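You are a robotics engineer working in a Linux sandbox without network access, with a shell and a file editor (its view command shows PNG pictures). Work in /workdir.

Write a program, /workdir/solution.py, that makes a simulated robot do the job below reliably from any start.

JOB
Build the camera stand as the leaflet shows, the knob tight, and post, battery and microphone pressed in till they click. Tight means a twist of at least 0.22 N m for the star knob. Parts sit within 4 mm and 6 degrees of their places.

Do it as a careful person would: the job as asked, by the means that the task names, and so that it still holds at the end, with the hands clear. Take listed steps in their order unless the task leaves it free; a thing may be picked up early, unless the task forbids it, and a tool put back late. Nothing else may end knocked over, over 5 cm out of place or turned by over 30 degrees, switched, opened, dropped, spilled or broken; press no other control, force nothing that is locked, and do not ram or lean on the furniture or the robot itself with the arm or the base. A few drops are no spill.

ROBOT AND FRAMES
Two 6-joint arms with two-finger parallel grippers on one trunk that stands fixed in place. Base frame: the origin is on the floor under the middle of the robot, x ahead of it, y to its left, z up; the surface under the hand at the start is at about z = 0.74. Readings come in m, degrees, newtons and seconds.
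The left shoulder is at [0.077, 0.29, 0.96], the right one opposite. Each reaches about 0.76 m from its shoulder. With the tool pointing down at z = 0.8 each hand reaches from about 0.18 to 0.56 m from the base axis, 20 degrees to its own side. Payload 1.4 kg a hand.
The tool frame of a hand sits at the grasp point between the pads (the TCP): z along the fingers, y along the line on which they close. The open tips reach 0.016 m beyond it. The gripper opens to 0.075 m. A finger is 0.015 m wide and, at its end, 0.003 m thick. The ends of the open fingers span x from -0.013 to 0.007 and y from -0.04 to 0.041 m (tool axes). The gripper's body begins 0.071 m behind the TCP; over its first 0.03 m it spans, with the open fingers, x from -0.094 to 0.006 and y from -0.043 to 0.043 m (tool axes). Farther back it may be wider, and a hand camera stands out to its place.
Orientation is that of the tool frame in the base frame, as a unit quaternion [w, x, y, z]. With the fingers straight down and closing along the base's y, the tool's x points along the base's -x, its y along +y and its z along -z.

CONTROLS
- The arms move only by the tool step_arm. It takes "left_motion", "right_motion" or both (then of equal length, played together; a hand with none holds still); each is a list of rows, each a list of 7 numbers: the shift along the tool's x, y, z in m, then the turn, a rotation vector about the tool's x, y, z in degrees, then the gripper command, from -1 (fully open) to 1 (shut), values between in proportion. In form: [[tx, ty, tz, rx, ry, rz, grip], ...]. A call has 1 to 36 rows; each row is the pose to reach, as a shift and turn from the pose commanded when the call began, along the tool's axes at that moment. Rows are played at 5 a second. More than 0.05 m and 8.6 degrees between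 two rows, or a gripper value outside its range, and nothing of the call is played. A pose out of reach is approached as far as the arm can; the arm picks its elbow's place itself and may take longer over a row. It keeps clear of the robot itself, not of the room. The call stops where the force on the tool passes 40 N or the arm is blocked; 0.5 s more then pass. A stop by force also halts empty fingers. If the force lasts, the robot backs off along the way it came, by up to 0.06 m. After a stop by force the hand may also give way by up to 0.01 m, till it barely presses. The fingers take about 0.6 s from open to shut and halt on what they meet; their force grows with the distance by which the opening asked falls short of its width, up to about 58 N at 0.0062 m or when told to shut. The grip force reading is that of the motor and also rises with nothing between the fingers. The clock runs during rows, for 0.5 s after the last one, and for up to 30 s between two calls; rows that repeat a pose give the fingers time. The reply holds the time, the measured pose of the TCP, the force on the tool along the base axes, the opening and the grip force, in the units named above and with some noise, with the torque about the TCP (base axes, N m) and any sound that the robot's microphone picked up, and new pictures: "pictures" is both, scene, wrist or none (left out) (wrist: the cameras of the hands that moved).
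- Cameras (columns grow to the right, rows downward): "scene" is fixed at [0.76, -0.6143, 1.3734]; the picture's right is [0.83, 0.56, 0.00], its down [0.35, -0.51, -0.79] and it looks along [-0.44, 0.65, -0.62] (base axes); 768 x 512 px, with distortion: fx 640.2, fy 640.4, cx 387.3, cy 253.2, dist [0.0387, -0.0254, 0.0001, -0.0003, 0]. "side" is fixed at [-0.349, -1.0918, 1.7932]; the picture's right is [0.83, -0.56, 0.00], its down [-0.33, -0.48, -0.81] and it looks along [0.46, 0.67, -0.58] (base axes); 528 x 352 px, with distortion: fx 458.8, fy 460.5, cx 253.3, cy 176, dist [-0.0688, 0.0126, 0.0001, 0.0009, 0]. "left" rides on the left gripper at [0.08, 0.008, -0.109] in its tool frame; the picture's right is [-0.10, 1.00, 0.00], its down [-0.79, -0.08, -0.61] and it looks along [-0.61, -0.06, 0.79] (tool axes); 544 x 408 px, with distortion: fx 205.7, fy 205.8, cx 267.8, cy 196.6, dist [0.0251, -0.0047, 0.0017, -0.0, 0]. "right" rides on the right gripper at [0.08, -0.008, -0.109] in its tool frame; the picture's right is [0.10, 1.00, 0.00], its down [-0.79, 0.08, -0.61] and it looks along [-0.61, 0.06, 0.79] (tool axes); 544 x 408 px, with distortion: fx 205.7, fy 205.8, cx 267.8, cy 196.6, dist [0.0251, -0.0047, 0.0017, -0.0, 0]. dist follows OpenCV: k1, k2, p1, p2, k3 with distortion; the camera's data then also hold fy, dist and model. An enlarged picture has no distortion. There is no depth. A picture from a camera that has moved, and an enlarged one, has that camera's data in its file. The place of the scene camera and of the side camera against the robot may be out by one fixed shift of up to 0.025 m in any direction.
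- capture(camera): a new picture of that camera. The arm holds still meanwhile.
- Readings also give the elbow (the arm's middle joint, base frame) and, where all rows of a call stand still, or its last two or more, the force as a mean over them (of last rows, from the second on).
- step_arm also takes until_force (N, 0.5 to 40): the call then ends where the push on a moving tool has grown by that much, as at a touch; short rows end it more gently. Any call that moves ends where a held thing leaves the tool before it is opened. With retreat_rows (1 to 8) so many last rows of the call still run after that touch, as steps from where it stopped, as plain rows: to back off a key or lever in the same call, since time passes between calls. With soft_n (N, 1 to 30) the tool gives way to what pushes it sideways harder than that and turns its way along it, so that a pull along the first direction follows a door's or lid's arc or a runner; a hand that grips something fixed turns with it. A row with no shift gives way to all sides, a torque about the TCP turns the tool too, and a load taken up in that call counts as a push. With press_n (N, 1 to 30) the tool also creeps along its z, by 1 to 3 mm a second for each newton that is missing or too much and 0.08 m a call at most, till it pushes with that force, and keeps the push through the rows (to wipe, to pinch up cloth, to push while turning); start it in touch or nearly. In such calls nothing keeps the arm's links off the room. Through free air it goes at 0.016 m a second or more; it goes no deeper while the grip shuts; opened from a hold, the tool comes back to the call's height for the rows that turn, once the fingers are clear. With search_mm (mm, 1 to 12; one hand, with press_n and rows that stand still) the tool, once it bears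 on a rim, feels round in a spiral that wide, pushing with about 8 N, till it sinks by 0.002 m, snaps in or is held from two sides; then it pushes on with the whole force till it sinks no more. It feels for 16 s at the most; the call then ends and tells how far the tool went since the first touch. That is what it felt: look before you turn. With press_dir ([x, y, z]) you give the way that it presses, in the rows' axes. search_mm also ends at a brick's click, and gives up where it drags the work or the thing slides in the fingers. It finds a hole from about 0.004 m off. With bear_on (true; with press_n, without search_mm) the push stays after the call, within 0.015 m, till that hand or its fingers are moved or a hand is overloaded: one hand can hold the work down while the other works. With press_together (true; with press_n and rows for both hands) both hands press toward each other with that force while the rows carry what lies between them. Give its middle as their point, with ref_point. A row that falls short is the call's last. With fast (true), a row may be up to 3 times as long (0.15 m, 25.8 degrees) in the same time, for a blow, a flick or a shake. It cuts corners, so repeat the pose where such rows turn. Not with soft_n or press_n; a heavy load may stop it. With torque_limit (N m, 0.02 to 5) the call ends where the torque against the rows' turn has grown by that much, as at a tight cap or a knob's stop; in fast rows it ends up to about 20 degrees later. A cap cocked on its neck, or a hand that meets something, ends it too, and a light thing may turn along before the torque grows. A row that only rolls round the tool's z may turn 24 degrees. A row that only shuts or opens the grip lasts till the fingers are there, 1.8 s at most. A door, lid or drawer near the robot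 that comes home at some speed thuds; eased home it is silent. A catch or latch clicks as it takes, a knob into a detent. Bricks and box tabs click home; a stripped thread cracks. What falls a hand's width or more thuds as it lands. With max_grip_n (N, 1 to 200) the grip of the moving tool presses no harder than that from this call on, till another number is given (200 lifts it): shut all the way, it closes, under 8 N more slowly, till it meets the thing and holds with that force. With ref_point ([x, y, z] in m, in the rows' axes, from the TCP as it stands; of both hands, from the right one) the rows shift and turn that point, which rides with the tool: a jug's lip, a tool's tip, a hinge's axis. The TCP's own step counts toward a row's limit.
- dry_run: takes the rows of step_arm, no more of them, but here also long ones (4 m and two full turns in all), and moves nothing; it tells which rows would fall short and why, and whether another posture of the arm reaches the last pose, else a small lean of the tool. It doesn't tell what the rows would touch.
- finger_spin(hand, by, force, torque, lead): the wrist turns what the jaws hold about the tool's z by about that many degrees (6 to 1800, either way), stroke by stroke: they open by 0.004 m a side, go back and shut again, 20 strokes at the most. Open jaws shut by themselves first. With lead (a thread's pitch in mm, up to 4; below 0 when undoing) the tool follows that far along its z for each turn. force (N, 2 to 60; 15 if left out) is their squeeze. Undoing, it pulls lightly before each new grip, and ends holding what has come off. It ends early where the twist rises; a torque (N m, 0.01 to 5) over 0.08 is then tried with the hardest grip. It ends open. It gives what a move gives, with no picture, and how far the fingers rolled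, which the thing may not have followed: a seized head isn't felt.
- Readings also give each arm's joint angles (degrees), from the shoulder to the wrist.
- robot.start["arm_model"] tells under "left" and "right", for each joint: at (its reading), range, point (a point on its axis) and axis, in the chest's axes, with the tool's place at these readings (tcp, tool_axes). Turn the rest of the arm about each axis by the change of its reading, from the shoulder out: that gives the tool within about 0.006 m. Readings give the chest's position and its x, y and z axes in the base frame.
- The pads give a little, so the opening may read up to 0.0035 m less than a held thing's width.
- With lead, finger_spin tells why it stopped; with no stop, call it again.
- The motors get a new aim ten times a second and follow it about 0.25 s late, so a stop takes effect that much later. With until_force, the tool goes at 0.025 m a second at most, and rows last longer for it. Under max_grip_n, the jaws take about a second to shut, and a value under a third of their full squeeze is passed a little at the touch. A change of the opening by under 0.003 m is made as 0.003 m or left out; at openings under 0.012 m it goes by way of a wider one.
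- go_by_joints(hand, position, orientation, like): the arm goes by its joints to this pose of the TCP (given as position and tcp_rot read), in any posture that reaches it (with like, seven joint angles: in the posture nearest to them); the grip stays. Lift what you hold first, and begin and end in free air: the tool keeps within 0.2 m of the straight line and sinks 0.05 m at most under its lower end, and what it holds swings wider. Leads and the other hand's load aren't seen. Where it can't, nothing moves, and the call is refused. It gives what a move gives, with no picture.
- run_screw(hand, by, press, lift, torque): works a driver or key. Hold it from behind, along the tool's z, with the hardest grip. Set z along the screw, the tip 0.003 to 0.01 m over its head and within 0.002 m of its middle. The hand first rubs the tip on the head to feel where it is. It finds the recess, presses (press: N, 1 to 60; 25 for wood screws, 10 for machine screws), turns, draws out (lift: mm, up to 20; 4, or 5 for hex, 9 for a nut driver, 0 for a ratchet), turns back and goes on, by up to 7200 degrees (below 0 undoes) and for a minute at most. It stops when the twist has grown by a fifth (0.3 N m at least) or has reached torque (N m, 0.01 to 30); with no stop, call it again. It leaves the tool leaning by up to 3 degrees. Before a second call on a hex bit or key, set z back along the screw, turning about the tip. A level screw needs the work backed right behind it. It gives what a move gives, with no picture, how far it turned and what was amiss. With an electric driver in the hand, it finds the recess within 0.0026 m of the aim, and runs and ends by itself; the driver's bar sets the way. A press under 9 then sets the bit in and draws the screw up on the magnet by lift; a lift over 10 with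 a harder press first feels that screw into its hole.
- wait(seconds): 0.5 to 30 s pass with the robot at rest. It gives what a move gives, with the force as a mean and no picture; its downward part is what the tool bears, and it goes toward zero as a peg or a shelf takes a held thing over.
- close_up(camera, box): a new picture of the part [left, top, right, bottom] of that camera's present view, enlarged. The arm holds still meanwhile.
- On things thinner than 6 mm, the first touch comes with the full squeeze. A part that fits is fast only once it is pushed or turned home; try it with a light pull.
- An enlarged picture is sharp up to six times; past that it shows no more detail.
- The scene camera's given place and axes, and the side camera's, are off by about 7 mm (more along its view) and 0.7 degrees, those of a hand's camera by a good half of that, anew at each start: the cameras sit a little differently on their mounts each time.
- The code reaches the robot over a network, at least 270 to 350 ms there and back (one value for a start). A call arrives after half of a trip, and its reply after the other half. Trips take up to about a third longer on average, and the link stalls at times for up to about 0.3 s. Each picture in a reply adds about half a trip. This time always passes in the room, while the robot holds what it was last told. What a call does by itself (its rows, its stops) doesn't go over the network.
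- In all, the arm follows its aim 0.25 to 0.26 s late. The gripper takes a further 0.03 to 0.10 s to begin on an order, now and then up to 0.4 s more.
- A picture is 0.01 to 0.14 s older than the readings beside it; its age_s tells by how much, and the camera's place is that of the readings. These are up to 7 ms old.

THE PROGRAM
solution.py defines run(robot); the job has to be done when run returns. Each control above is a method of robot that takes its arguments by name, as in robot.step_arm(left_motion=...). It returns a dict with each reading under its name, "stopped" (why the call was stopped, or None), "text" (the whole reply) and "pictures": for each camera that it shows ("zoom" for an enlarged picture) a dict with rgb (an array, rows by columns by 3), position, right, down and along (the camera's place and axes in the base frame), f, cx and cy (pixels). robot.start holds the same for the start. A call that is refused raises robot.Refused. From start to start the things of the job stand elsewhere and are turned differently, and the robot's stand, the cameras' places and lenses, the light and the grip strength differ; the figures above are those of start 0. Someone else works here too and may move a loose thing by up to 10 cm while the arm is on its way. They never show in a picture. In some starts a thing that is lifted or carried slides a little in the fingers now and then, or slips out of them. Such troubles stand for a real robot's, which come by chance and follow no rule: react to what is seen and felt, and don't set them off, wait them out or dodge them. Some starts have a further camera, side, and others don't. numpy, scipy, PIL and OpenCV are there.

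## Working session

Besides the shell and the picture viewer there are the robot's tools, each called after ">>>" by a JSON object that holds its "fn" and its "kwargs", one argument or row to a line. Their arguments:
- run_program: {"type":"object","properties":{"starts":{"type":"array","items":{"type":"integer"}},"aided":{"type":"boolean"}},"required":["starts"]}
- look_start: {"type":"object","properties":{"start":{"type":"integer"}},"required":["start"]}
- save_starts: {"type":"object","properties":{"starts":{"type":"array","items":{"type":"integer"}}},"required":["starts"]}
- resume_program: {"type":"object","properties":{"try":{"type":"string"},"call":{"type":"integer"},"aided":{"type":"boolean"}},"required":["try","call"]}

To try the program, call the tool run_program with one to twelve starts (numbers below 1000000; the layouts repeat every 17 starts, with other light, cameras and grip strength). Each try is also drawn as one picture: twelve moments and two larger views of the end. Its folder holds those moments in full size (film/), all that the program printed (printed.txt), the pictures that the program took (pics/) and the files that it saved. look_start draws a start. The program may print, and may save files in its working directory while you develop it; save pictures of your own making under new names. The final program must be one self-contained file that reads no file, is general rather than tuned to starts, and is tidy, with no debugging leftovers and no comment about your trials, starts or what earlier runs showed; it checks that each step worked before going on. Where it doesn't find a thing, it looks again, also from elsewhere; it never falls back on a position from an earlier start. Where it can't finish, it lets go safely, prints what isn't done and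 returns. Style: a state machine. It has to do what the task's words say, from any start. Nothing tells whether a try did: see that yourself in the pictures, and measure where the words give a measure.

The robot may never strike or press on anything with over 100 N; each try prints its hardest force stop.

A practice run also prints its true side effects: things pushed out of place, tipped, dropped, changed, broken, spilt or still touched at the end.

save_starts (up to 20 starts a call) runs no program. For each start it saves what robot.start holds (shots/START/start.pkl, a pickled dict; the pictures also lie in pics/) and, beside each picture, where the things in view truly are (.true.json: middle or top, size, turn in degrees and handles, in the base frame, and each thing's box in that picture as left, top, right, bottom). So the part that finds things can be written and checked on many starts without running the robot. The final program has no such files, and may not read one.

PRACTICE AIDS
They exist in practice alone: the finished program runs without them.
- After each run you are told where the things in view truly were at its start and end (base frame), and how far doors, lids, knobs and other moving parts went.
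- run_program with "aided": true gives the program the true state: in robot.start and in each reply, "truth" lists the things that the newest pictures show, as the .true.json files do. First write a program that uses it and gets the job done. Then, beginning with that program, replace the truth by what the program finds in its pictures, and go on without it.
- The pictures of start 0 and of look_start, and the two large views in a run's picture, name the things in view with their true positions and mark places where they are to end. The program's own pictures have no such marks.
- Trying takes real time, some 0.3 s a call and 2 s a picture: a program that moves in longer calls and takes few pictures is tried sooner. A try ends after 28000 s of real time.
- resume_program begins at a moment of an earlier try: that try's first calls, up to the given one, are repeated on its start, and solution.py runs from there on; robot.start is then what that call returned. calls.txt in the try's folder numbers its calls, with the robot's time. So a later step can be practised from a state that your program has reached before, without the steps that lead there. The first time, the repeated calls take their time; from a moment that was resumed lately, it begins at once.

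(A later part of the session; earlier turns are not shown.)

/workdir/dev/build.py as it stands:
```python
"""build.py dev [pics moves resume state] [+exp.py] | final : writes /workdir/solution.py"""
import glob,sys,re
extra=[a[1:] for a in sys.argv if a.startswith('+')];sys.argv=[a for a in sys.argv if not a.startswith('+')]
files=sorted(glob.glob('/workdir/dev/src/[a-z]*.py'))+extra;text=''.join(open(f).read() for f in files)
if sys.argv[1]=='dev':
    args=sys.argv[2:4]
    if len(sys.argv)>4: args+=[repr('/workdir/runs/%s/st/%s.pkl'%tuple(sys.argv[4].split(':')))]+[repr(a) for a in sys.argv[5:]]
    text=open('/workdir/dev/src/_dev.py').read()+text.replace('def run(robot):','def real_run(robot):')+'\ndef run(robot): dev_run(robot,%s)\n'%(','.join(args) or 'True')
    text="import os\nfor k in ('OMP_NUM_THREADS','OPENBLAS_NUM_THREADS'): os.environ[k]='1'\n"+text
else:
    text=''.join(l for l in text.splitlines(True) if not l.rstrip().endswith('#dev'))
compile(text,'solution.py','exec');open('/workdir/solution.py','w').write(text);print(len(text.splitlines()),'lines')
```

>>> {"fn": "run_program", "kwargs": {
  "starts": [89,95,97,98,99,100,101,102,103,104,105,106]
}}

```text
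start 89: the program ran to its end; ended at 1171 s after 532 calls; force stops 0; side effects: none; picture: runs/029_start89/film.png
truly, at the start (base frame, m): stand plate middle [0.402, -0.168, 0.76], turned 77.0 degrees; ring lamp middle [0.592, -0.033, 0.75], turned -76.0 degrees; square spacer middle [0.465, 0.12, 0.754], turned -59.0 degrees; camera arm middle [0.373, 0.301, 0.75], turned 15.0 degrees; video camera middle [0.561, -0.214, 0.78], turned -92.0 degrees; square post middle [0.556, 0.211, 0.838], turned -90.0 degrees; star knob middle [0.56, 0.137, 0.753], turned 65.0 degrees; camera battery middle [0.31, 0.033, 0.75], turned -74.0 degrees; microphone middle [0.563, 0.279, 0.75], turned 130.0 degrees; post block middle [0.523, 0.211, 0.757], turned -90.0 degrees; swap box lid flap middle [0.44, -0.348, 0.741], turned to 0.0 degrees (shut 90.0, open 0.0)
truly, at the end (base frame, m): stand plate middle [0.402, -0.168, 0.76], turned 77.0 degrees; ring lamp middle [0.401, -0.173, 0.862], turned 77.0 degrees; square spacer middle [0.385, -0.242, 0.886], turned -103.0 degrees; camera arm middle [0.4, -0.18, 0.91], turned 77.0 degrees; video camera middle [0.41, -0.134, 0.922], turned 76.0 degrees; square post middle [0.385, -0.242, 0.842], turned 167.0 degrees; star knob middle [0.385, -0.241, 0.933], turned -110.0 degrees; camera battery middle [0.41, -0.134, 0.966], turned -104.0 degrees; microphone middle [0.371, -0.081, 0.802], turned 98.0 degrees; swap box lid flap middle [0.44, -0.348, 0.741], turned to 0.0 degrees (shut 90.0, open 0.0); swap box left lid wing middle [0.324, -0.451, 0.741], turned to 0.0 degrees (shut 90.0, open 0.0); post block middle [0.521, 0.211, 0.757], turned -90.0 degrees; swap box lid middle [0.44, -0.454,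 0.741], turned to 0.0 degrees (shut 90.0, open 0.0); swap box right lid wing middle [0.556, -0.451, 0.741], turned to 0.0 degrees (shut 90.0, open 0.0); swap box back wall middle [0.44, -0.565, 0.741], turned to -0.0 degrees (shut 90.0, open 0.0)
truly, parts that move: swap box lid flap turns from 90 (shut) to 0 (open) degrees: 0 at the start, 0 to 0 on the way, 0 at the end; swap box left lid wing turns from 90 (shut) to 0 (open) degrees: 0 at the start, 0 to 0 on the way, 0 at the end; swap box lid turns from 90 (shut) to 0 (open) degrees: 0 at the start, 0 to 0 on the way, 0 at the end; swap box left back ear turns from 90 (shut) to 0 (open) degrees: 0 at the start, 0 to 0 on the way, 0 at the end; swap box right lid wing turns from 90 (shut) to 0 (open) degrees: 0 at the start, 0 to 0 on the way, 0 at the end; swap box back wall turns from 90 (shut) to 0 (open) degrees: -0 at the start, -0 to -0 on the way, -0 at the end; swap box right back ear turns from 90 (shut) to 0 (open) degrees: 0 at the start, 0 to 0 on the way, 0 at the end

start 95: the program ran to its end; ended at 937 s after 425 calls; force stops 0; side effects: none; picture: runs/029_start95/film.png
truly, at the start (base frame, m): stand plate middle [0.384, -0.108, 0.76], turned -84.0 degrees; ring lamp middle [0.534, -0.083, 0.75], turned -88.0 degrees; square spacer middle [0.414, 0.186, 0.754], turned 139.0 degrees; camera arm middle [0.247, -0.094, 0.75], turned -98.0 degrees; video camera middle [0.469, -0.308, 0.78], turned 96.0 degrees; square post middle [0.475, 0.094, 0.838], turned -79.0 degrees; star knob middle [0.235, 0.254, 0.753], turned 136.0 degrees; camera battery middle [0.33, -0.313, 0.75], turned 138.0 degrees; microphone middle [0.253, 0.058, 0.75], turned 122.0 degrees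; post block middle [0.443, 0.088, 0.757], turned -79.0 degrees; swap box lid flap middle [0.39, -0.398, 0.741], turned to 0.0 degrees (shut 90.0, open 0.0); stand leaflet middle [0.716, -0.076, 0.873], turned -95.0 degrees
truly, at the end (base frame, m): stand plate middle [0.384, -0.108, 0.76], turned -84.0 degrees; ring lamp middle [0.383, -0.103, 0.862], turned -85.0 degrees; square spacer middle [0.376, -0.033, 0.886], turned 95.0 degrees; camera arm middle [0.382, -0.096, 0.91], turned -85.0 degrees; video camera middle [0.386, -0.143, 0.922], turned -84.0 degrees; square post middle [0.376, -0.033, 0.842], turned -175.0 degrees; star knob middle [0.376, -0.033, 0.933], turned 88.0 degrees; camera battery middle [0.386, -0.143, 0.966], turned 95.0 degrees; microphone middle [0.441, -0.18, 0.802], turned -123.0 degrees; swap box lid flap middle [0.39, -0.398, 0.741], turned to 0.0 degrees (shut 90.0, open 0.0); post block middle [0.443, 0.088, 0.757], turned -79.0 degrees; swap box left lid wing middle [0.274, -0.501, 0.741], turned to 0.0 degrees (shut 90.0, open 0.0); swap box lid middle [0.39, -0.504, 0.741], turned to 0.0 degrees (shut 90.0, open 0.0); swap box right lid wing middle [0.506, -0.501, 0.741], turned to 0.0 degrees (shut 90.0, open 0.0)
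truly, parts that move: swap box lid flap turns from 90 (shut) to 0 (open) degrees: 0 at the start, 0 to 0 on the way, 0 at the end; swap box left lid wing turns from 90 (shut) to 0 (open) degrees: 0 at the start, 0 to 0 on the way, 0 at the end; swap box lid turns from 90 (shut) to 0 (open) degrees: 0 at the start, 0 to 0 on the way, 0 at the end; swap box right lid wing turns from 90 (shut) to 0 (open) degrees: 0 at the start, 0 to 0 on the way, 0 at the end; swap box right back ear turns from 90 (shut) to 0 (open) degrees: 0 at the start, 0 to 0 on the way, 0 at the end; swap box back wall turns from 90 (shut) to 0 (open) degrees: -0 at the start, -0 to -0 on the way, -0 at the end; swap box left back ear turns from 90 (shut) to 0 (open) degrees: 0 at the start, 0 to 0 on the way, 0 at the end

start 97: the program ran to its end; ended at 1080 s after 472 calls; force stops 0; side effects: none; picture: runs/029_start97/film.png
truly, at the start (base frame, m): stand plate middle [0.483, -0.112, 0.76], turned -94.0 degrees; ring lamp middle [0.629, -0.106, 0.75], turned -85.0 degrees; square spacer middle [0.41, 0.206, 0.754], turned -160.0 degrees; camera arm middle [0.335, 0.073, 0.75], turned -75.0 degrees; video camera middle [0.349, -0.293, 0.78], turned 119.0 degrees; square post middle [0.51, 0.084, 0.838], turned -67.0 degrees; star knob middle [0.315, -0.168, 0.753], turned 88.0 degrees; camera battery middle [0.486, -0.264, 0.75], turned 110.0 degrees; microphone middle [0.546, 0.137, 0.75], turned 64.0 degrees; post block middle [0.48, 0.071, 0.757], turned -67.0 degrees; swap box lid flap middle [0.49, -0.398, 0.741], turned to 0.0 degrees (shut 90.0, open 0.0); swap box left lid wing middle [0.374, -0.501, 0.741], turned to 0.0 degrees (shut 90.0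, open 0.0); swap box lid middle [0.49, -0.504, 0.741], turned to 0.0 degrees (shut 90.0, open 0.0)
truly, at the end (base frame, m): stand plate middle [0.483, -0.112, 0.76], turned -94.0 degrees; ring lamp middle [0.484, -0.107, 0.862], turned -94.0 degrees; square spacer middle [0.489, -0.037, 0.886], turned 176.0 degrees; camera arm middle [0.484, -0.1, 0.91], turned -94.0 degrees; video camera middle [0.481, -0.147, 0.922], turned -94.0 degrees; square post middle [0.489, -0.037, 0.842], turned -4.0 degrees; star knob middle [0.489, -0.037, 0.933], turned -45.0 degrees; camera battery middle [0.481, -0.147, 0.966], turned 86.0 degrees; microphone middle [0.527, -0.193, 0.802], turned -101.0 degrees; post block middle [0.48, 0.071, 0.757], turned -67.0 degrees; swap box lid flap middle [0.49, -0.398, 0.741], turned to 0.0 degrees (shut 90.0, open 0.0); swap box left lid wing middle [0.374, -0.501, 0.741], turned to 0.0 degrees (shut 90.0, open 0.0); swap box lid middle [0.49, -0.504, 0.741], turned to 0.0 degrees (shut 90.0, open 0.0)
truly, parts that move: swap box lid flap turns from 90 (shut) to 0 (open) degrees: 0 at the start, 0 to 0 on the way, 0 at the end; swap box left lid wing turns from 90 (shut) to 0 (open) degrees: 0 at the start, 0 to 0 on the way, 0 at the end; swap box lid turns from 90 (shut) to 0 (open) degrees: 0 at the start, 0 to 0 on the way, 0 at the end; swap box right lid wing turns from 90 (shut) to 0 (open) degrees: 0 at the start, 0 to 0 on the way, 0 at the end; swap box right back ear turns from 90 (shut) to 0 (open) degrees: 0 at the start, 0 to 0 on the way, 0 at the end; swap box left back ear turns from 90 (shut) to 0 (open) degrees: 0 at the start, 0 to 0 on the way, 0 at the end; swap box back wall turns from 90 (shut) to 0 (open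) degrees: -0 at the start, -0 to -0 on the way, -0 at the end

start 98: the program ran to its end; ended at 1054 s after 482 calls; force stops 0; side effects: none; picture: runs/029_start98/film.png
truly, at the start (base frame, m): stand plate middle [0.441, -0.021, 0.76], turned -91.0 degrees; ring lamp middle [0.607, -0.011, 0.75], turned 91.0 degrees; square spacer middle [0.338, 0.148, 0.754], turned 166.0 degrees; camera arm middle [0.303, -0.089, 0.75], turned -72.0 degrees; video camera middle [0.537, -0.192, 0.78], turned -25.0 degrees; square post middle [0.619, 0.199, 0.838], turned -98.0 degrees; star knob middle [0.375, 0.221, 0.753], turned -31.0 degrees; camera battery middle [0.283, -0.213, 0.75], turned 90.0 degrees; microphone middle [0.541, 0.17, 0.75], turned 97.0 degrees; post block middle [0.587, 0.203, 0.757], turned -98.0 degrees; swap box lid flap middle [0.44, -0.348, 0.741], turned to 0.0 degrees (shut 90.0, open 0.0)
truly, at the end (base frame, m): stand plate middle [0.441, -0.021, 0.76], turned -91.0 degrees; ring lamp middle [0.441, -0.016, 0.862], turned -91.0 degrees; square spacer middle [0.443, 0.054, 0.886], turned 179.0 degrees; camera arm middle [0.441, -0.009, 0.91], turned -91.0 degrees; video camera middle [0.441, -0.056, 0.922], turned -91.0 degrees; square post middle [0.443, 0.054, 0.842], turned -91.0 degrees; star knob middle [0.443, 0.054, 0.933], turned -157.0 degrees; camera battery middle [0.441, -0.056, 0.966], turned 89.0 degrees; microphone middle [0.49, -0.099, 0.802], turned -85.0 degrees; swap box lid flap middle [0.44, -0.348, 0.741], turned to 0.0 degrees (shut 90.0, open 0.0); swap box left lid wing middle [0.324, -0.451, 0.741], turned to 0.0 degrees (shut 90.0, open 0.0); swap box lid middle [0.44,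 -0.454, 0.741], turned to 0.0 degrees (shut 90.0, open 0.0); post block middle [0.586, 0.204, 0.757], turned -98.0 degrees; swap box right lid wing middle [0.556, -0.451, 0.741], turned to 0.0 degrees (shut 90.0, open 0.0)
truly, parts that move: swap box lid flap turns from 90 (shut) to 0 (open) degrees: 0 at the start, 0 to 0 on the way, 0 at the end; swap box left lid wing turns from 90 (shut) to 0 (open) degrees: 0 at the start, 0 to 0 on the way, 0 at the end; swap box lid turns from 90 (shut) to 0 (open) degrees: 0 at the start, 0 to 0 on the way, 0 at the end; swap box left back ear turns from 90 (shut) to 0 (open) degrees: 0 at the start, 0 to 0 on the way, 0 at the end; swap box right lid wing turns from 90 (shut) to 0 (open) degrees: 0 at the start, 0 to 0 on the way, 0 at the end; swap box back wall turns from 90 (shut) to 0 (open) degrees: -0 at the start, -0 to -0 on the way, -0 at the end; swap box right back ear turns from 90 (shut) to 0 (open) degrees: 0 at the start, 0 to 0 on the way, 0 at the end

start 99: the program ran to its end; ended at 1100 s after 493 calls; force stops 0; side effects: none; picture: runs/029_start99/film.png
truly, at the start (base frame, m): stand plate middle [0.371, -0.064, 0.76], turned 92.0 degrees; ring lamp middle [0.529, -0.124, 0.75], turned -87.0 degrees; square spacer middle [0.452, 0.235, 0.754], turned 49.0 degrees; camera arm middle [0.241, -0.14, 0.75], turned -97.0 degrees; video camera middle [0.419, -0.232, 0.78], turned -110.0 degrees; square post middle [0.527, 0.097, 0.838], turned -106.0 degrees; star knob middle [0.346, 0.13, 0.753], turned -132.0 degrees; camera battery middle [0.323, -0.269, 0.75], turned -175.0 degrees; microphone middle [0.479, 0.214, 0.75], turned 132.0 degrees; post block middle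 [0.496, 0.106, 0.757], turned -106.0 degrees; swap box lid flap middle [0.39, -0.398, 0.741], turned to 0.0 degrees (shut 90.0, open 0.0)
truly, at the end (base frame, m): stand plate middle [0.371, -0.064, 0.76], turned 92.0 degrees; ring lamp middle [0.371, -0.069, 0.862], turned 92.0 degrees; square spacer middle [0.374, -0.139, 0.886], turned 2.0 degrees; camera arm middle [0.372, -0.076, 0.91], turned 92.0 degrees; video camera middle [0.369, -0.03, 0.922], turned 92.0 degrees; square post middle [0.374, -0.139, 0.842], turned -178.0 degrees; star knob middle [0.374, -0.139, 0.933], turned 88.0 degrees; camera battery middle [0.369, -0.03, 0.966], turned 92.0 degrees; microphone middle [0.318, 0.012, 0.802], turned 52.0 degrees; swap box lid flap middle [0.39, -0.398, 0.741], turned to 0.0 degrees (shut 90.0, open 0.0); post block middle [0.495, 0.106, 0.757], turned -106.0 degrees; swap box left lid wing middle [0.274, -0.501, 0.741], turned to 0.0 degrees (shut 90.0, open 0.0); swap box lid middle [0.39, -0.504, 0.741], turned to 0.0 degrees (shut 90.0, open 0.0); swap box right lid wing middle [0.506, -0.501, 0.741], turned to 0.0 degrees (shut 90.0, open 0.0)
truly, parts that move: swap box lid flap turns from 90 (shut) to 0 (open) degrees: 0 at the start, 0 to 0 on the way, 0 at the end; swap box left lid wing turns from 90 (shut) to 0 (open) degrees: 0 at the start, 0 to 0 on the way, 0 at the end; swap box lid turns from 90 (shut) to 0 (open) degrees: 0 at the start, 0 to 0 on the way, 0 at the end; swap box right lid wing turns from 90 (shut) to 0 (open) degrees: 0 at the start, 0 to 0 on the way, 0 at the end; swap box back wall turns from 90 (shut) to 0 (open) degrees: -0 at the start, -0 to -0 on the way, -0 at the end; swap box right back ear turns from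 90 (shut) to 0 (open) degrees: 0 at the start, 0 to 0 on the way, 0 at the end; swap box left back ear turns from 90 (shut) to 0 (open) degrees: 0 at the start, 0 to 0 on the way, 0 at the end

start 100: the program ran to its end; ended at 1102 s after 515 calls; force stops 0; side effects: none; picture: runs/029_start100/film.png
truly, at the start (base frame, m): stand plate middle [0.48, -0.025, 0.76], turned -90.0 degrees; ring lamp middle [0.658, -0.015, 0.75], turned -65.0 degrees; square spacer middle [0.553, 0.122, 0.754], turned 7.0 degrees; camera arm middle [0.339, 0.032, 0.75], turned -99.0 degrees; video camera middle [0.525, -0.199, 0.78], turned 101.0 degrees; square post middle [0.601, 0.253, 0.838], turned -60.0 degrees; star knob middle [0.39, 0.26, 0.753], turned 93.0 degrees; camera battery middle [0.393, -0.218, 0.75], turned 152.0 degrees; microphone middle [0.688, 0.197, 0.75], turned 16.0 degrees; swap box left lid wing middle [0.374, -0.451, 0.741], turned to 0.0 degrees (shut 90.0, open 0.0); swap box left back ear middle [0.364, -0.566, 0.741], turned to 0.0 degrees (shut 90.0, open 0.0); swap box lid middle [0.49, -0.454, 0.741], turned to 0.0 degrees (shut 90.0, open 0.0); swap box lid flap middle [0.49, -0.348, 0.741], turned to 0.0 degrees (shut 90.0, open 0.0); swap box back wall middle [0.49, -0.565, 0.741], turned to -0.0 degrees (shut 90.0, open 0.0); swap box left side middle [0.364, -0.682, 0.741], turned to 0.0 degrees (shut 90.0, open 0.0); swap box middle [0.49, -0.682, 0.741], turned 0.0 degrees
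truly, at the end (base frame, m): stand plate middle [0.48, -0.025, 0.76], turned -90.0 degrees; ring lamp middle [0.481, -0.02, 0.862], turned -89.0 degrees; square spacer middle [0.48, 0.05, 0.886], turned 91.0 degrees; camera arm middle [0.481, -0.014, 0.91], turned -89.0 degrees; video camera middle [0.481, -0.06, 0.922], turned -89.0 degrees; square post middle [0.48, 0.05, 0.842], turned -89.0 degrees; star knob middle [0.48, 0.05, 0.933], turned -37.0 degrees; camera battery middle [0.481, -0.06, 0.966], turned 91.0 degrees; microphone middle [0.53, -0.103, 0.802], turned -100.0 degrees; swap box left lid wing middle [0.374, -0.451, 0.741], turned to 0.0 degrees (shut 90.0, open 0.0); swap box lid flap middle [0.49, -0.348, 0.741], turned to 0.0 degrees (shut 90.0, open 0.0); post block middle [0.572, 0.237, 0.757], turned -60.0 degrees; swap box lid middle [0.49, -0.454, 0.741], turned to 0.0 degrees (shut 90.0, open 0.0); swap box left back ear middle [0.364, -0.566, 0.741], turned to 0.0 degrees (shut 90.0, open 0.0)
truly, parts that move: swap box left lid wing turns from 90 (shut) to 0 (open) degrees: 0 at the start, 0 to 0 on the way, 0 at the end; swap box left back ear turns from 90 (shut) to 0 (open) degrees: 0 at the start, 0 to 0 on the way, 0 at the end; swap box lid turns from 90 (shut) to 0 (open) degrees: 0 at the start, 0 to 0 on the way, 0 at the end; swap box lid flap turns from 90 (shut) to 0 (open) degrees: 0 at the start, 0 to 0 on the way, 0 at the end; swap box back wall turns from 90 (shut) to 0 (open) degrees: -0 at the start, -0 to -0 on the way, -0 at the end; swap box left side turns from 90 (shut) to 0 (open) degrees: 0 at the start, 0 to 0 on the way, 0 at the end; swap box right lid wing turns from 90 (shut) to 0 (open) degrees: 0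 at the start, 0 to 0 on the way, 0 at the end; swap box right back ear turns from 90 (shut) to 0 (open) degrees: 0 at the start, 0 to 0 on the way, 0 at the end

start 101: the program ran to its end; ended at 991 s after 462 calls; force stops 0; side effects: none; picture: runs/029_start101/film.png
truly, at the start (base frame, m): stand plate middle [0.388, 0.005, 0.76], turned -87.0 degrees; ring lamp middle [0.527, -0.067, 0.75], turned -90.0 degrees; square spacer middle [0.56, 0.07, 0.754], turned -52.0 degrees; camera arm middle [0.248, 0.016, 0.75], turned -79.0 degrees; video camera middle [0.356, -0.225, 0.78], turned 79.0 degrees; square post middle [0.485, 0.18, 0.838], turned -80.0 degrees; star knob middle [0.322, 0.287, 0.753], turned 174.0 degrees; camera battery middle [0.281, -0.142, 0.75], turned 124.0 degrees; microphone middle [0.468, 0.288, 0.75], turned 94.0 degrees; post block middle [0.453, 0.175, 0.757], turned -80.0 degrees; swap box lid flap middle [0.39, -0.348, 0.741], turned to 0.0 degrees (shut 90.0, open 0.0)
truly, at the end (base frame, m): stand plate middle [0.388, 0.005, 0.76], turned -87.0 degrees; ring lamp middle [0.388, 0.01, 0.862], turned -87.0 degrees; square spacer middle [0.385, 0.08, 0.886], turned 3.0 degrees; camera arm middle [0.388, 0.017, 0.91], turned -87.0 degrees; video camera middle [0.389, -0.029, 0.922], turned -87.0 degrees; square post middle [0.384, 0.08, 0.842], turned 3.0 degrees; star knob middle [0.384, 0.08, 0.933], turned 27.0 degrees; camera battery middle [0.389, -0.029, 0.966], turned 93.0 degrees; microphone middle [0.442, -0.07, 0.802], turned -66.0 degrees; swap box lid flap middle [0.39, -0.348, 0.741], turned to 0.0 degrees (shut 90.0, open 0.0); post block middle [0.453, 0.175, 0.757], turned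 -80.0 degrees; swap box left lid wing middle [0.274, -0.451, 0.741], turned to 0.0 degrees (shut 90.0, open 0.0); swap box lid middle [0.39, -0.454, 0.741], turned to 0.0 degrees (shut 90.0, open 0.0); swap box right lid wing middle [0.506, -0.451, 0.741], turned to 0.0 degrees (shut 90.0, open 0.0); swap box left back ear middle [0.264, -0.566, 0.741], turned to 0.0 degrees (shut 90.0, open 0.0); swap box back wall middle [0.39, -0.565, 0.741], turned to -0.0 degrees (shut 90.0, open 0.0)
truly, parts that move: swap box lid flap turns from 90 (shut) to 0 (open) degrees: 0 at the start, 0 to 0 on the way, 0 at the end; swap box left lid wing turns from 90 (shut) to 0 (open) degrees: 0 at the start, 0 to 0 on the way, 0 at the end; swap box lid turns from 90 (shut) to 0 (open) degrees: 0 at the start, 0 to 0 on the way, 0 at the end; swap box right lid wing turns from 90 (shut) to 0 (open) degrees: 0 at the start, 0 to 0 on the way, 0 at the end; swap box left back ear turns from 90 (shut) to 0 (open) degrees: 0 at the start, 0 to 0 on the way, 0 at the end; swap box back wall turns from 90 (shut) to 0 (open) degrees: -0 at the start, -0 to -0 on the way, -0 at the end; swap box right back ear turns from 90 (shut) to 0 (open) degrees: 0 at the start, 0 to 0 on the way, 0 at the end

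start 102: the program ran to its end; ended at 920 s after 431 calls; force stops 0; side effects: none; picture: runs/029_start102/film.png
truly, at the start (base frame, m): stand plate middle [0.41, -0.084, 0.76], turned -85.0 degrees; ring lamp middle [0.597, -0.044, 0.75], turned -113.0 degrees; square spacer middle [0.385, 0.208, 0.754], turned 133.0 degrees; camera arm middle [0.279, 0.049, 0.75], turned 87.0 degrees; video camera middle [0.366, -0.29, 0.78], turned 11.0 degrees; square post middle [0.539, 0.217, 0.838], turned -59.0 degrees; star knob middle [0.438, 0.076, 0.753], turned -103.0 degrees; camera battery middle [0.591, -0.193, 0.75], turned 155.0 degrees; microphone middle [0.255, 0.173, 0.75], turned -16.0 degrees; post block middle [0.511, 0.2, 0.757], turned -59.0 degrees; swap box lid flap middle [0.44, -0.398, 0.741], turned to 0.0 degrees (shut 90.0, open 0.0); swap box left lid wing middle [0.324, -0.501, 0.741], turned to 0.0 degrees (shut 90.0, open 0.0)
truly, at the end (base frame, m): stand plate middle [0.41, -0.084, 0.76], turned -85.0 degrees; ring lamp middle [0.41, -0.08, 0.862], turned -85.0 degrees; square spacer middle [0.404, -0.01, 0.886], turned 95.0 degrees; camera arm middle [0.409, -0.073, 0.91], turned -86.0 degrees; video camera middle [0.413, -0.12, 0.922], turned -85.0 degrees; square post middle [0.404, -0.01, 0.842], turned -175.0 degrees; star knob middle [0.404, -0.01, 0.933], turned 148.0 degrees; camera battery middle [0.413, -0.12, 0.966], turned 95.0 degrees; microphone middle [0.467, -0.158, 0.802], turned -81.0 degrees; post block middle [0.511, 0.2, 0.757], turned -59.0 degrees; swap box lid flap middle [0.44, -0.398, 0.741], turned to 0.0 degrees (shut 90.0, open 0.0); swap box left lid wing middle [0.324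, -0.501, 0.741], turned to 0.0 degrees (shut 90.0, open 0.0); swap box lid middle [0.44, -0.504, 0.741], turned to 0.0 degrees (shut 90.0, open 0.0)
truly, parts that move: swap box lid flap turns from 90 (shut) to 0 (open) degrees: 0 at the start, 0 to 0 on the way, 0 at the end; swap box left lid wing turns from 90 (shut) to 0 (open) degrees: 0 at the start, 0 to 0 on the way, 0 at the end; swap box lid turns from 90 (shut) to 0 (open) degrees: 0 at the start, 0 to 0 on the way, 0 at the end; swap box right lid wing turns from 90 (shut) to 0 (open) degrees: 0 at the start, 0 to 0 on the way, 0 at the end; swap box left back ear turns from 90 (shut) to 0 (open) degrees: 0 at the start, 0 to 0 on the way, 0 at the end; swap box back wall turns from 90 (shut) to 0 (open) degrees: -0 at the start, -0 to -0 on the way, -0 at the end; swap box right back ear turns from 90 (shut) to 0 (open) degrees: 0 at the start, 0 to 0 on the way, 0 at the end

start 103: the program ran to its end; ended at 1066 s after 486 calls; force stops 0; side effects: none; picture: runs/029_start103/film.png
truly, at the start (base frame, m): stand plate middle [0.439, 0.068, 0.76], turned -89.0 degrees; ring lamp middle [0.581, 0.158, 0.75], turned 93.0 degrees; square spacer middle [0.287, 0.274, 0.754], turned 108.0 degrees; camera arm middle [0.291, 0.051, 0.75], turned 82.0 degrees; video camera middle [0.587, -0.118, 0.78], turned -48.0 degrees; square post middle [0.581, 0.353, 0.838], turned -86.0 degrees; star knob middle [0.392, 0.23, 0.753], turned -75.0 degrees; camera battery middle [0.374, -0.082, 0.75], turned 89.0 degrees; microphone middle [0.388, 0.329, 0.75], turned 81.0 degrees; post block middle [0.548, 0.351, 0.757], turned -86.0 degrees; swap box lid flap middle [0.44,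 -0.248, 0.741], turned to 0.0 degrees (shut 90.0, open 0.0); swap box left lid wing middle [0.324, -0.351, 0.741], turned to 0.0 degrees (shut 90.0, open 0.0)
truly, at the end (base frame, m): stand plate middle [0.439, 0.068, 0.76], turned -89.0 degrees; ring lamp middle [0.439, 0.073, 0.862], turned -89.0 degrees; square spacer middle [0.438, 0.143, 0.886], turned -179.0 degrees; camera arm middle [0.439, 0.079, 0.91], turned -89.0 degrees; video camera middle [0.44, 0.033, 0.922], turned -89.0 degrees; square post middle [0.438, 0.143, 0.842], turned -89.0 degrees; star knob middle [0.438, 0.143, 0.933], turned 145.0 degrees; camera battery middle [0.44, 0.033, 0.966], turned 91.0 degrees; microphone middle [0.489, -0.01, 0.802], turned -65.0 degrees; swap box left lid wing middle [0.324, -0.351, 0.741], turned to 0.0 degrees (shut 90.0, open 0.0); swap box lid flap middle [0.44, -0.248, 0.741], turned to 0.0 degrees (shut 90.0, open 0.0); swap box lid middle [0.44, -0.354, 0.741], turned to 0.0 degrees (shut 90.0, open 0.0); swap box left back ear middle [0.314, -0.466, 0.741], turned to 0.0 degrees (shut 90.0, open 0.0); swap box back wall middle [0.44, -0.465, 0.741], turned to -0.0 degrees (shut 90.0, open 0.0); post block middle [0.548, 0.351, 0.757], turned -86.0 degrees; swap box right lid wing middle [0.556, -0.351, 0.741], turned to 0.0 degrees (shut 90.0, open 0.0)
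truly, parts that move: swap box lid flap turns from 90 (shut) to 0 (open) degrees: 0 at the start, 0 to 0 on the way, 0 at the end; swap box left lid wing turns from 90 (shut) to 0 (open) degrees: 0 at the start, 0 to 0 on the way, 0 at the end; swap box lid turns from 90 (shut) to 0 (open) degrees: 0 at the start, 0 to 0 on the way, 0 at the end; swap box left back ear turns from 90 (shut) to 0 (open) degrees: 0 at the start, 0 to 0 on the way, 0 at the end; swap box back wall turns from 90 (shut) to 0 (open) degrees: -0 at the start, -0 to -0 on the way, -0 at the end; swap box right lid wing turns from 90 (shut) to 0 (open) degrees: 0 at the start, 0 to 0 on the way, 0 at the end; swap box left side turns from 90 (shut) to 0 (open) degrees: 0 at the start, 0 to 0 on the way, 0 at the end; swap box right back ear turns from 90 (shut) to 0 (open) degrees: 0 at the start, 0 to 0 on the way, 0 at the end

start 104: the program ran to its end; ended at 987 s after 454 calls; force stops 0; side effects: none; picture: runs/029_start104/film.png
truly, at the start (base frame, m): stand plate middle [0.473, -0.063, 0.76], turned 87.0 degrees; ring lamp middle [0.635, -0.046, 0.75], turned 78.0 degrees; square spacer middle [0.436, 0.076, 0.754], turned -163.0 degrees; camera arm middle [0.337, -0.071, 0.75], turned -81.0 degrees; video camera middle [0.456, -0.253, 0.78], turned -174.0 degrees; square post middle [0.508, 0.164, 0.838], turned -96.0 degrees; star knob middle [0.72, 0.243, 0.753], turned 37.0 degrees; camera battery middle [0.333, 0.07, 0.75], turned -144.0 degrees; microphone middle [0.672, 0.138, 0.75], turned 176.0 degrees; post block middle [0.475, 0.167, 0.757], turned -96.0 degrees; swap box lid flap middle [0.49, -0.348, 0.741], turned to 0.0 degrees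 (shut 90.0, open 0.0); swap box left lid wing middle [0.374, -0.451, 0.741], turned to 0.0 degrees (shut 90.0, open 0.0); swap box lid middle [0.49, -0.454, 0.741], turned to 0.0 degrees (shut 90.0, open 0.0)
truly, at the end (base frame, m): stand plate middle [0.473, -0.063, 0.76], turned 87.0 degrees; ring lamp middle [0.472, -0.068, 0.862], turned 87.0 degrees; square spacer middle [0.468, -0.138, 0.886], turned 177.0 degrees; camera arm middle [0.472, -0.074, 0.91], turned 87.0 degrees; video camera middle [0.474, -0.029, 0.922], turned 87.0 degrees; square post middle [0.468, -0.138, 0.842], turned 177.0 degrees; star knob middle [0.468, -0.138, 0.933], turned -96.0 degrees; camera battery middle [0.474, -0.029, 0.966], turned -93.0 degrees; microphone middle [0.427, 0.018, 0.802], turned 142.0 degrees; post block middle [0.474, 0.167, 0.757], turned -96.0 degrees; swap box left lid wing middle [0.374, -0.451, 0.741], turned to 0.0 degrees (shut 90.0, open 0.0); swap box lid flap middle [0.49, -0.348, 0.741], turned to 0.0 degrees (shut 90.0, open 0.0); swap box lid middle [0.49, -0.454, 0.741], turned to 0.0 degrees (shut 90.0, open 0.0); swap box left back ear middle [0.364, -0.566, 0.741], turned to 0.0 degrees (shut 90.0, open 0.0)
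truly, parts that move: swap box lid flap turns from 90 (shut) to 0 (open) degrees: 0 at the start, 0 to 0 on the way, 0 at the end; swap box left lid wing turns from 90 (shut) to 0 (open) degrees: 0 at the start, 0 to 0 on the way, 0 at the end; swap box lid turns from 90 (shut) to 0 (open) degrees: 0 at the start, 0 to 0 on the way, 0 at the end; swap box left back ear turns from 90 (shut) to 0 (open) degrees: 0 at the start, 0 to 0 on the way, 0 at the end; swap box right lid wing turns from 90 (shut) to 0 (open) degrees: 0 at the start, 0 to 0 on the way, 0 at the end; swap box back wall turns from 90 (shut) to 0 (open) degrees: -0 at the start, -0 to -0 on the way, -0 at the end; swap box right back ear turns from 90 (shut) to 0 (open) degrees: 0 at the start, 0 to 0 on the way, 0 at the end

start 105: the program ran to its end; ended at 1121 s after 487 calls; force stops 0; side effects: none; picture: runs/029_start105/film.png
truly, at the start (base frame, m): stand plate middle [0.466, -0.078, 0.76], turned -89.0 degrees; ring lamp middle [0.648, -0.224, 0.75], turned -105.0 degrees; square spacer middle [0.506, 0.31, 0.754], turned -74.0 degrees; camera arm middle [0.326, -0.105, 0.75], turned -89.0 degrees; video camera middle [0.43, -0.336, 0.78], turned -89.0 degrees; square post middle [0.601, 0.118, 0.838], turned -83.0 degrees; star knob middle [0.53, 0.218, 0.753], turned 156.0 degrees; camera battery middle [0.605, 0.007, 0.75], turned -4.0 degrees; microphone middle [0.304, 0.176, 0.75], turned 156.0 degrees; post block middle [0.569, 0.114, 0.757], turned -83.0 degrees
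truly, at the end (base frame, m): stand plate middle [0.466, -0.078, 0.76], turned -89.0 degrees; ring lamp middle [0.465, -0.073, 0.862], turned -90.0 degrees; square spacer middle [0.465, -0.003, 0.886], turned -90.0 degrees; camera arm middle [0.464, -0.066, 0.91], turned -91.0 degrees; video camera middle [0.464, -0.113, 0.922], turned -90.0 degrees; square post middle [0.465, -0.003, 0.842], turned -90.0 degrees; star knob middle [0.465, -0.003, 0.933], turned -41.0 degrees; camera battery middle [0.464, -0.113, 0.966], turned -90.0 degrees; microphone middle [0.517, -0.155, 0.802], turned -65.0 degrees; swap box lid flap middle [0.49, -0.398, 0.741], turned to 0.0 degrees (shut 90.0, open 0.0); swap box left lid wing middle [0.374, -0.501, 0.741], turned to 0.0 degrees (shut 90.0, open 0.0); post block middle [0.568, 0.114, 0.757], turned -83.0 degrees; swap box lid middle [0.49, -0.504, 0.741], turned to 0.0 degrees (shut 90.0, open 0.0)
truly, parts that move: swap box lid flap turns from 90 (shut) to 0 (open) degrees: 0 at the start, 0 to 0 on the way, 0 at the end; swap box left lid wing turns from 90 (shut) to 0 (open) degrees: 0 at the start, 0 to 0 on the way, 0 at the end; swap box lid turns from 90 (shut) to 0 (open) degrees: 0 at the start, 0 to 0 on the way, 0 at the end; swap box right lid wing turns from 90 (shut) to 0 (open) degrees: 0 at the start, 0 to 0 on the way, 0 at the end; swap box left back ear turns from 90 (shut) to 0 (open) degrees: 0 at the start, 0 to 0 on the way, 0 at the end; swap box back wall turns from 90 (shut) to 0 (open) degrees: -0 at the start, -0 to -0 on the way, -0 at the end; swap box right back ear turns from 90 (shut) to 0 (open) degrees: 0 at the start, 0 to 0 on the way, 0 at the end; swap box left side turns from 90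 (shut) to 0 (open) degrees: 0 at the start, 0 to 0 on the way, 0 at the end

start 106: the program ran to its end; ended at 1125 s after 533 calls; force stops 0; side effects: none; picture: runs/029_start106/film.png
truly, at the start (base frame, m): stand plate middle [0.402, -0.168, 0.76], turned 77.0 degrees; ring lamp middle [0.592, -0.033, 0.75], turned -76.0 degrees; square spacer middle [0.465, 0.12, 0.754], turned -59.0 degrees; camera arm middle [0.373, 0.301, 0.75], turned 15.0 degrees; video camera middle [0.561, -0.214, 0.78], turned -92.0 degrees; square post middle [0.556, 0.211, 0.838], turned -90.0 degrees; star knob middle [0.56, 0.137, 0.753], turned 65.0 degrees; camera battery middle [0.31, 0.033, 0.75], turned -74.0 degrees; microphone middle [0.563, 0.279, 0.75], turned 130.0 degrees; swap box lid flap middle [0.44, -0.348, 0.741], turned to 0.0 degrees (shut 90.0, open 0.0); post block middle [0.523, 0.211, 0.757], turned -90.0 degrees; swap box left lid wing middle [0.324, -0.451, 0.741], turned to 0.0 degrees (shut 90.0, open 0.0); swap box lid middle [0.44, -0.454, 0.741], turned to 0.0 degrees (shut 90.0, open 0.0); swap box right lid wing middle [0.556, -0.451, 0.741], turned to 0.0 degrees (shut 90.0, open 0.0); swap box left back ear middle [0.314, -0.566, 0.741], turned to 0.0 degrees (shut 90.0, open 0.0); swap box back wall middle [0.44, -0.565, 0.741], turned to -0.0 degrees (shut 90.0, open 0.0)
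truly, at the end (base frame, m): stand plate middle [0.402, -0.169, 0.76], turned 77.0 degrees; ring lamp middle [0.401, -0.173, 0.862], turned 77.0 degrees; square spacer middle [0.385, -0.242, 0.886], turned -103.0 degrees; camera arm middle [0.399, -0.18, 0.91], turned 77.0 degrees; video camera middle [0.409, -0.134, 0.922], turned 77.0 degrees; square post middle [0.385, -0.242, 0.842], turned 167.0 degrees; star knob middle [0.385, -0.242, 0.933], turned -106.0 degrees; camera battery middle [0.409, -0.134, 0.966], turned -103.0 degrees; microphone middle [0.371, -0.081, 0.802], turned 99.0 degrees; swap box lid flap middle [0.44, -0.348, 0.741], turned to 0.0 degrees (shut 90.0, open 0.0); swap box left lid wing middle [0.324, -0.451, 0.741], turned to 0.0 degrees (shut 90.0, open 0.0); post block middle [0.522, 0.211, 0.757], turned -90.0 degrees; swap box lid middle [0.44, -0.454, 0.741], turned to 0.0 degrees (shut 90.0, open 0.0); swap box left back ear middle [0.314, -0.566, 0.741], turned to 0.0 degrees (shut 90.0, open 0.0); swap box right lid wing middle [0.556, -0.451, 0.741], turned to 0.0 degrees (shut 90.0, open 0.0); swap box back wall middle [0.44, -0.565, 0.741], turned to -0.0 degrees (shut 90.0, open 0.0)
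truly, parts that move: swap box lid flap turns from 90 (shut) to 0 (open) degrees: 0 at the start, 0 to 0 on the way, 0 at the end; swap box left lid wing turns from 90 (shut) to 0 (open) degrees: 0 at the start, 0 to 0 on the way, 0 at the end; swap box lid turns from 90 (shut) to 0 (open) degrees: 0 at the start, 0 to 0 on the way, 0 at the end; swap box right lid wing turns from 90 (shut) to 0 (open) degrees: 0 at the start, 0 to 0 on the way, 0 at the end; swap box left back ear turns from 90 (shut) to 0 (open) degrees: 0 at the start, 0 to 0 on the way, 0 at the end; swap box back wall turns from 90 (shut) to 0 (open) degrees: -0 at the start, -0 to -0 on the way, -0 at the end; swap box right back ear turns from 90 (shut) to 0 (open) degrees: 0 at the start, 0 to 0 on the way, 0 at the end
```

```bash
cd /workdir; for s in 89 95 97 98 99 100 101 102 103 104 105 106; do f=runs/029_start$s; echo "--- $s  snaps: $(grep -E '^[0-9]+ push' $f/log.txt | grep -cE 'snap|click')  printed: $(wc -c < $f/printed.txt)  twist: $(grep ' turned ' $f/log.txt | tail -1 | cut -c1-45)  $(tail -2 $f/log.txt | tr '\n' ' ')"; grep -E ' mark ' $f/log.txt | awk '{printf "%s:%s %s c%s f%s =%s; ", substr($3,1,3),$7,$4,$5,$8,$6} END{print ""}'; grep -E '!!|leant|thud|gone ' $f/log.txt | cut -c1-200; done
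```

```text
--- 89  snaps: 3  printed: 0  twist: 881 turned 53 2289 [-0.2  -0.33  0.63] [-3.11  1169 DONE 1169 cpu 107 real 2213 rss 367 
cam:right -1 c1.02 f0.46 =-0.46; cam:left 1 c0.86 f0.56 =1.02; bat:right 1 c1.0 f0.79 =0.79; bat:left 1 c0.94 f0.74 =1.53; 
932 !! MISHAP the camera has slid in the fingers
--- 95  snaps: 3  printed: 0  twist: 666 turned 51 2286 [0.3  0.54 0.61] [ 3.57 -0  936 DONE 936 cpu 91 real 1953 rss 361 
cam:scene -1 c0.08 f0.56 =0.56; cam:side -1 c0.08 f0.52 =1.08; bat:scene 1 c1.14 f0.71 =0.71; bat:right 1 c0.85 f0.87 =1.57; 
--- 97  snaps: 3  printed: 0  twist: 777 turned 15 2292 [0.12 0.12 0.58] [ 1.69 -0  1078 DONE 1078 cpu 108 real 2046 rss 365 
cam:side -1 c0.09 f0.6 =0.6; cam:right -1 c0.11 f0.61 =1.21; bat:scene 1 c1.14 f0.76 =0.76; bat:right 1 c0.95 f0.95 =1.72; 
--- 98  snaps: 3  printed: 0  twist: 786 turned 42 2284 [ 0.16 -0.1   0.58] [-1.02  1053 DONE 1053 cpu 116 real 2118 rss 361 
cam:scene -1 c1.05 f0.68 =-0.68; cam:right 1 c0.74 f0.38 =1.05; bat:scene 1 c0.95 f0.77 =0.77; bat:left 1 c0.92 f0.53 =1.3; 
--- 99  snaps: 3  printed: 0  twist: 763 turned 45 2284 [ 0.06 -0.23  0.59] [-3.18  1098 DONE 1098 cpu 99 real 2040 rss 370 
cam:right -1 c1.37 f0.59 =-0.59; cam:right 1 c1.45 f0.59 =1.18; bat:scene 1 c1.14 f0.75 =0.75; bat:left 1 c1.0 f0.49 =1.24; 
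--- 100  snaps: 3  printed: 0  twist: 756 turned 56 2291 [0.6  0.05 0.78] [ 0.95 -3  1100 DONE 1100 cpu 120 real 2170 rss 369 
cam:right -1 c0.11 f0.76 =0.76; cam:left -1 c0.08 f0.28 =1.04; bat:scene 1 c1.03 f0.65 =0.65; bat:left 1 c0.97 f0.5 =1.15; 
--- 101  snaps: 3  printed: 0  twist: 686 turned 51 2286 [-0.27 -0.12  0.64] [-3.47  989 DONE 989 cpu 96 real 1992 rss 364 
cam:scene 1 c0.89 f0.48 =0.48; cam:right -1 c0.17 f0.43 =0.92; cam:right -1 c0.22 f0.65 =1.56; cam:scene 1 c0.78 f0.41 =0.41; cam:right -1 c0.04 f0.26 =0.67; cam:left -1 c0.05 f0.49 =1.15; bat:scene 1 c0.86 f0.79 =0.79; bat:left 1 c0.94 f0.59 =1.38; 
709 !! MISHAP the camera is not where it was
--- 102  snaps: 3  printed: 0  twist: 700 turned 37 2281 [0.18 0.26 0.59] [ 1.16 -1  918 DONE 918 cpu 96 real 1807 rss 370 
cam:scene 1 c0.83 f0.62 =0.62; cam:left -1 c0.11 f0.88 =1.5; bat:scene 1 c1.15 f0.67 =0.67; bat:right 1 c0.5 f0.77 =0.78; bat:side 1 c0.94 f0.56 =1.34; 
203 !! MISHAP the spacer is not where it was
--- 103  snaps: 3  printed: 0  twist: 778 turned 51 2285 [0.22 0.11 0.61] [-1.32 -0  1063 DONE 1063 cpu 102 real 2061 rss 356 
cam:scene 1 c0.11 f0.47 =-0.47; cam:right 1 c1.23 f0.78 =1.25; bat:left 1 c1.05 f0.61 =0.61; bat:side 1 c0.94 f0.87 =1.48; 
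379 !! MISHAP the knob is not where it was
--- 104  snaps: 3  printed: 0  twist: 701 turned 40 2280 [0.17 0.49 0.59] [3.75 0.1  985 DONE 985 cpu 95 real 1937 rss 349 
cam:scene 1 c0.07 f0.34 =-0.34; cam:left 1 c1.72 f0.82 =1.16; bat:scene 1 c1.02 f0.75 =0.75; bat:left 1 c1.08 f0.76 =1.51; 
339 !! MISHAP the knob is not where it was
--- 105  snaps: 3  printed: 0  twist: 797 turned 51 2297 [ 0.17 -0.22  0.67] [-1.35  1119 DONE 1119 cpu 122 real 2095 rss 357 
cam:right -1 c1.09 f0.61 =-0.61; cam:right 1 c1.13 f0.71 =1.32; bat:scene 1 c1.02 f0.64 =0.64; bat:right 1 c0.87 f0.76 =1.4; 
284 !! MISHAP stopped in row 5 (right hand): the held thing left the tool; the commanded pose is now the measured one
399 !! MISHAP the hand does not get to the knob
--- 106  snaps: 3  printed: 0  twist: 830 turned 43 2282 [-0.15 -0.7   0.59] [-5.83  1122 DONE 1122 cpu 107 real 2131 rss 362 
cam:right -1 c0.92 f0.43 =-0.43; cam:left 1 c0.89 f0.56 =0.99; cam:right 1 c0.87 f0.49 =1.49; bat:right 1 c1.04 f0.79 =0.79; bat:left 1 c0.89 f0.74 =1.53; 
883 !! MISHAP the camera has slid in the fingers
```

```bash
cd /workdir/dev; cp -r src src_bak8; python3 build.py final; python3 lint.py; cd ..; python3 -m py_compile solution.py && wc solution.py; grep -n -i -E "trace|#dev|truth|open\(|pickle|imwrite|debug" solution.py | head -30
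```

```text
2909 lines
attrs never read set()
undefined set()
  2909  17755 145420 solution.py
99:    return np.arccos(np.clip((np.trace(T[:3, :3]) - 1) / 2, -1, 1))
```

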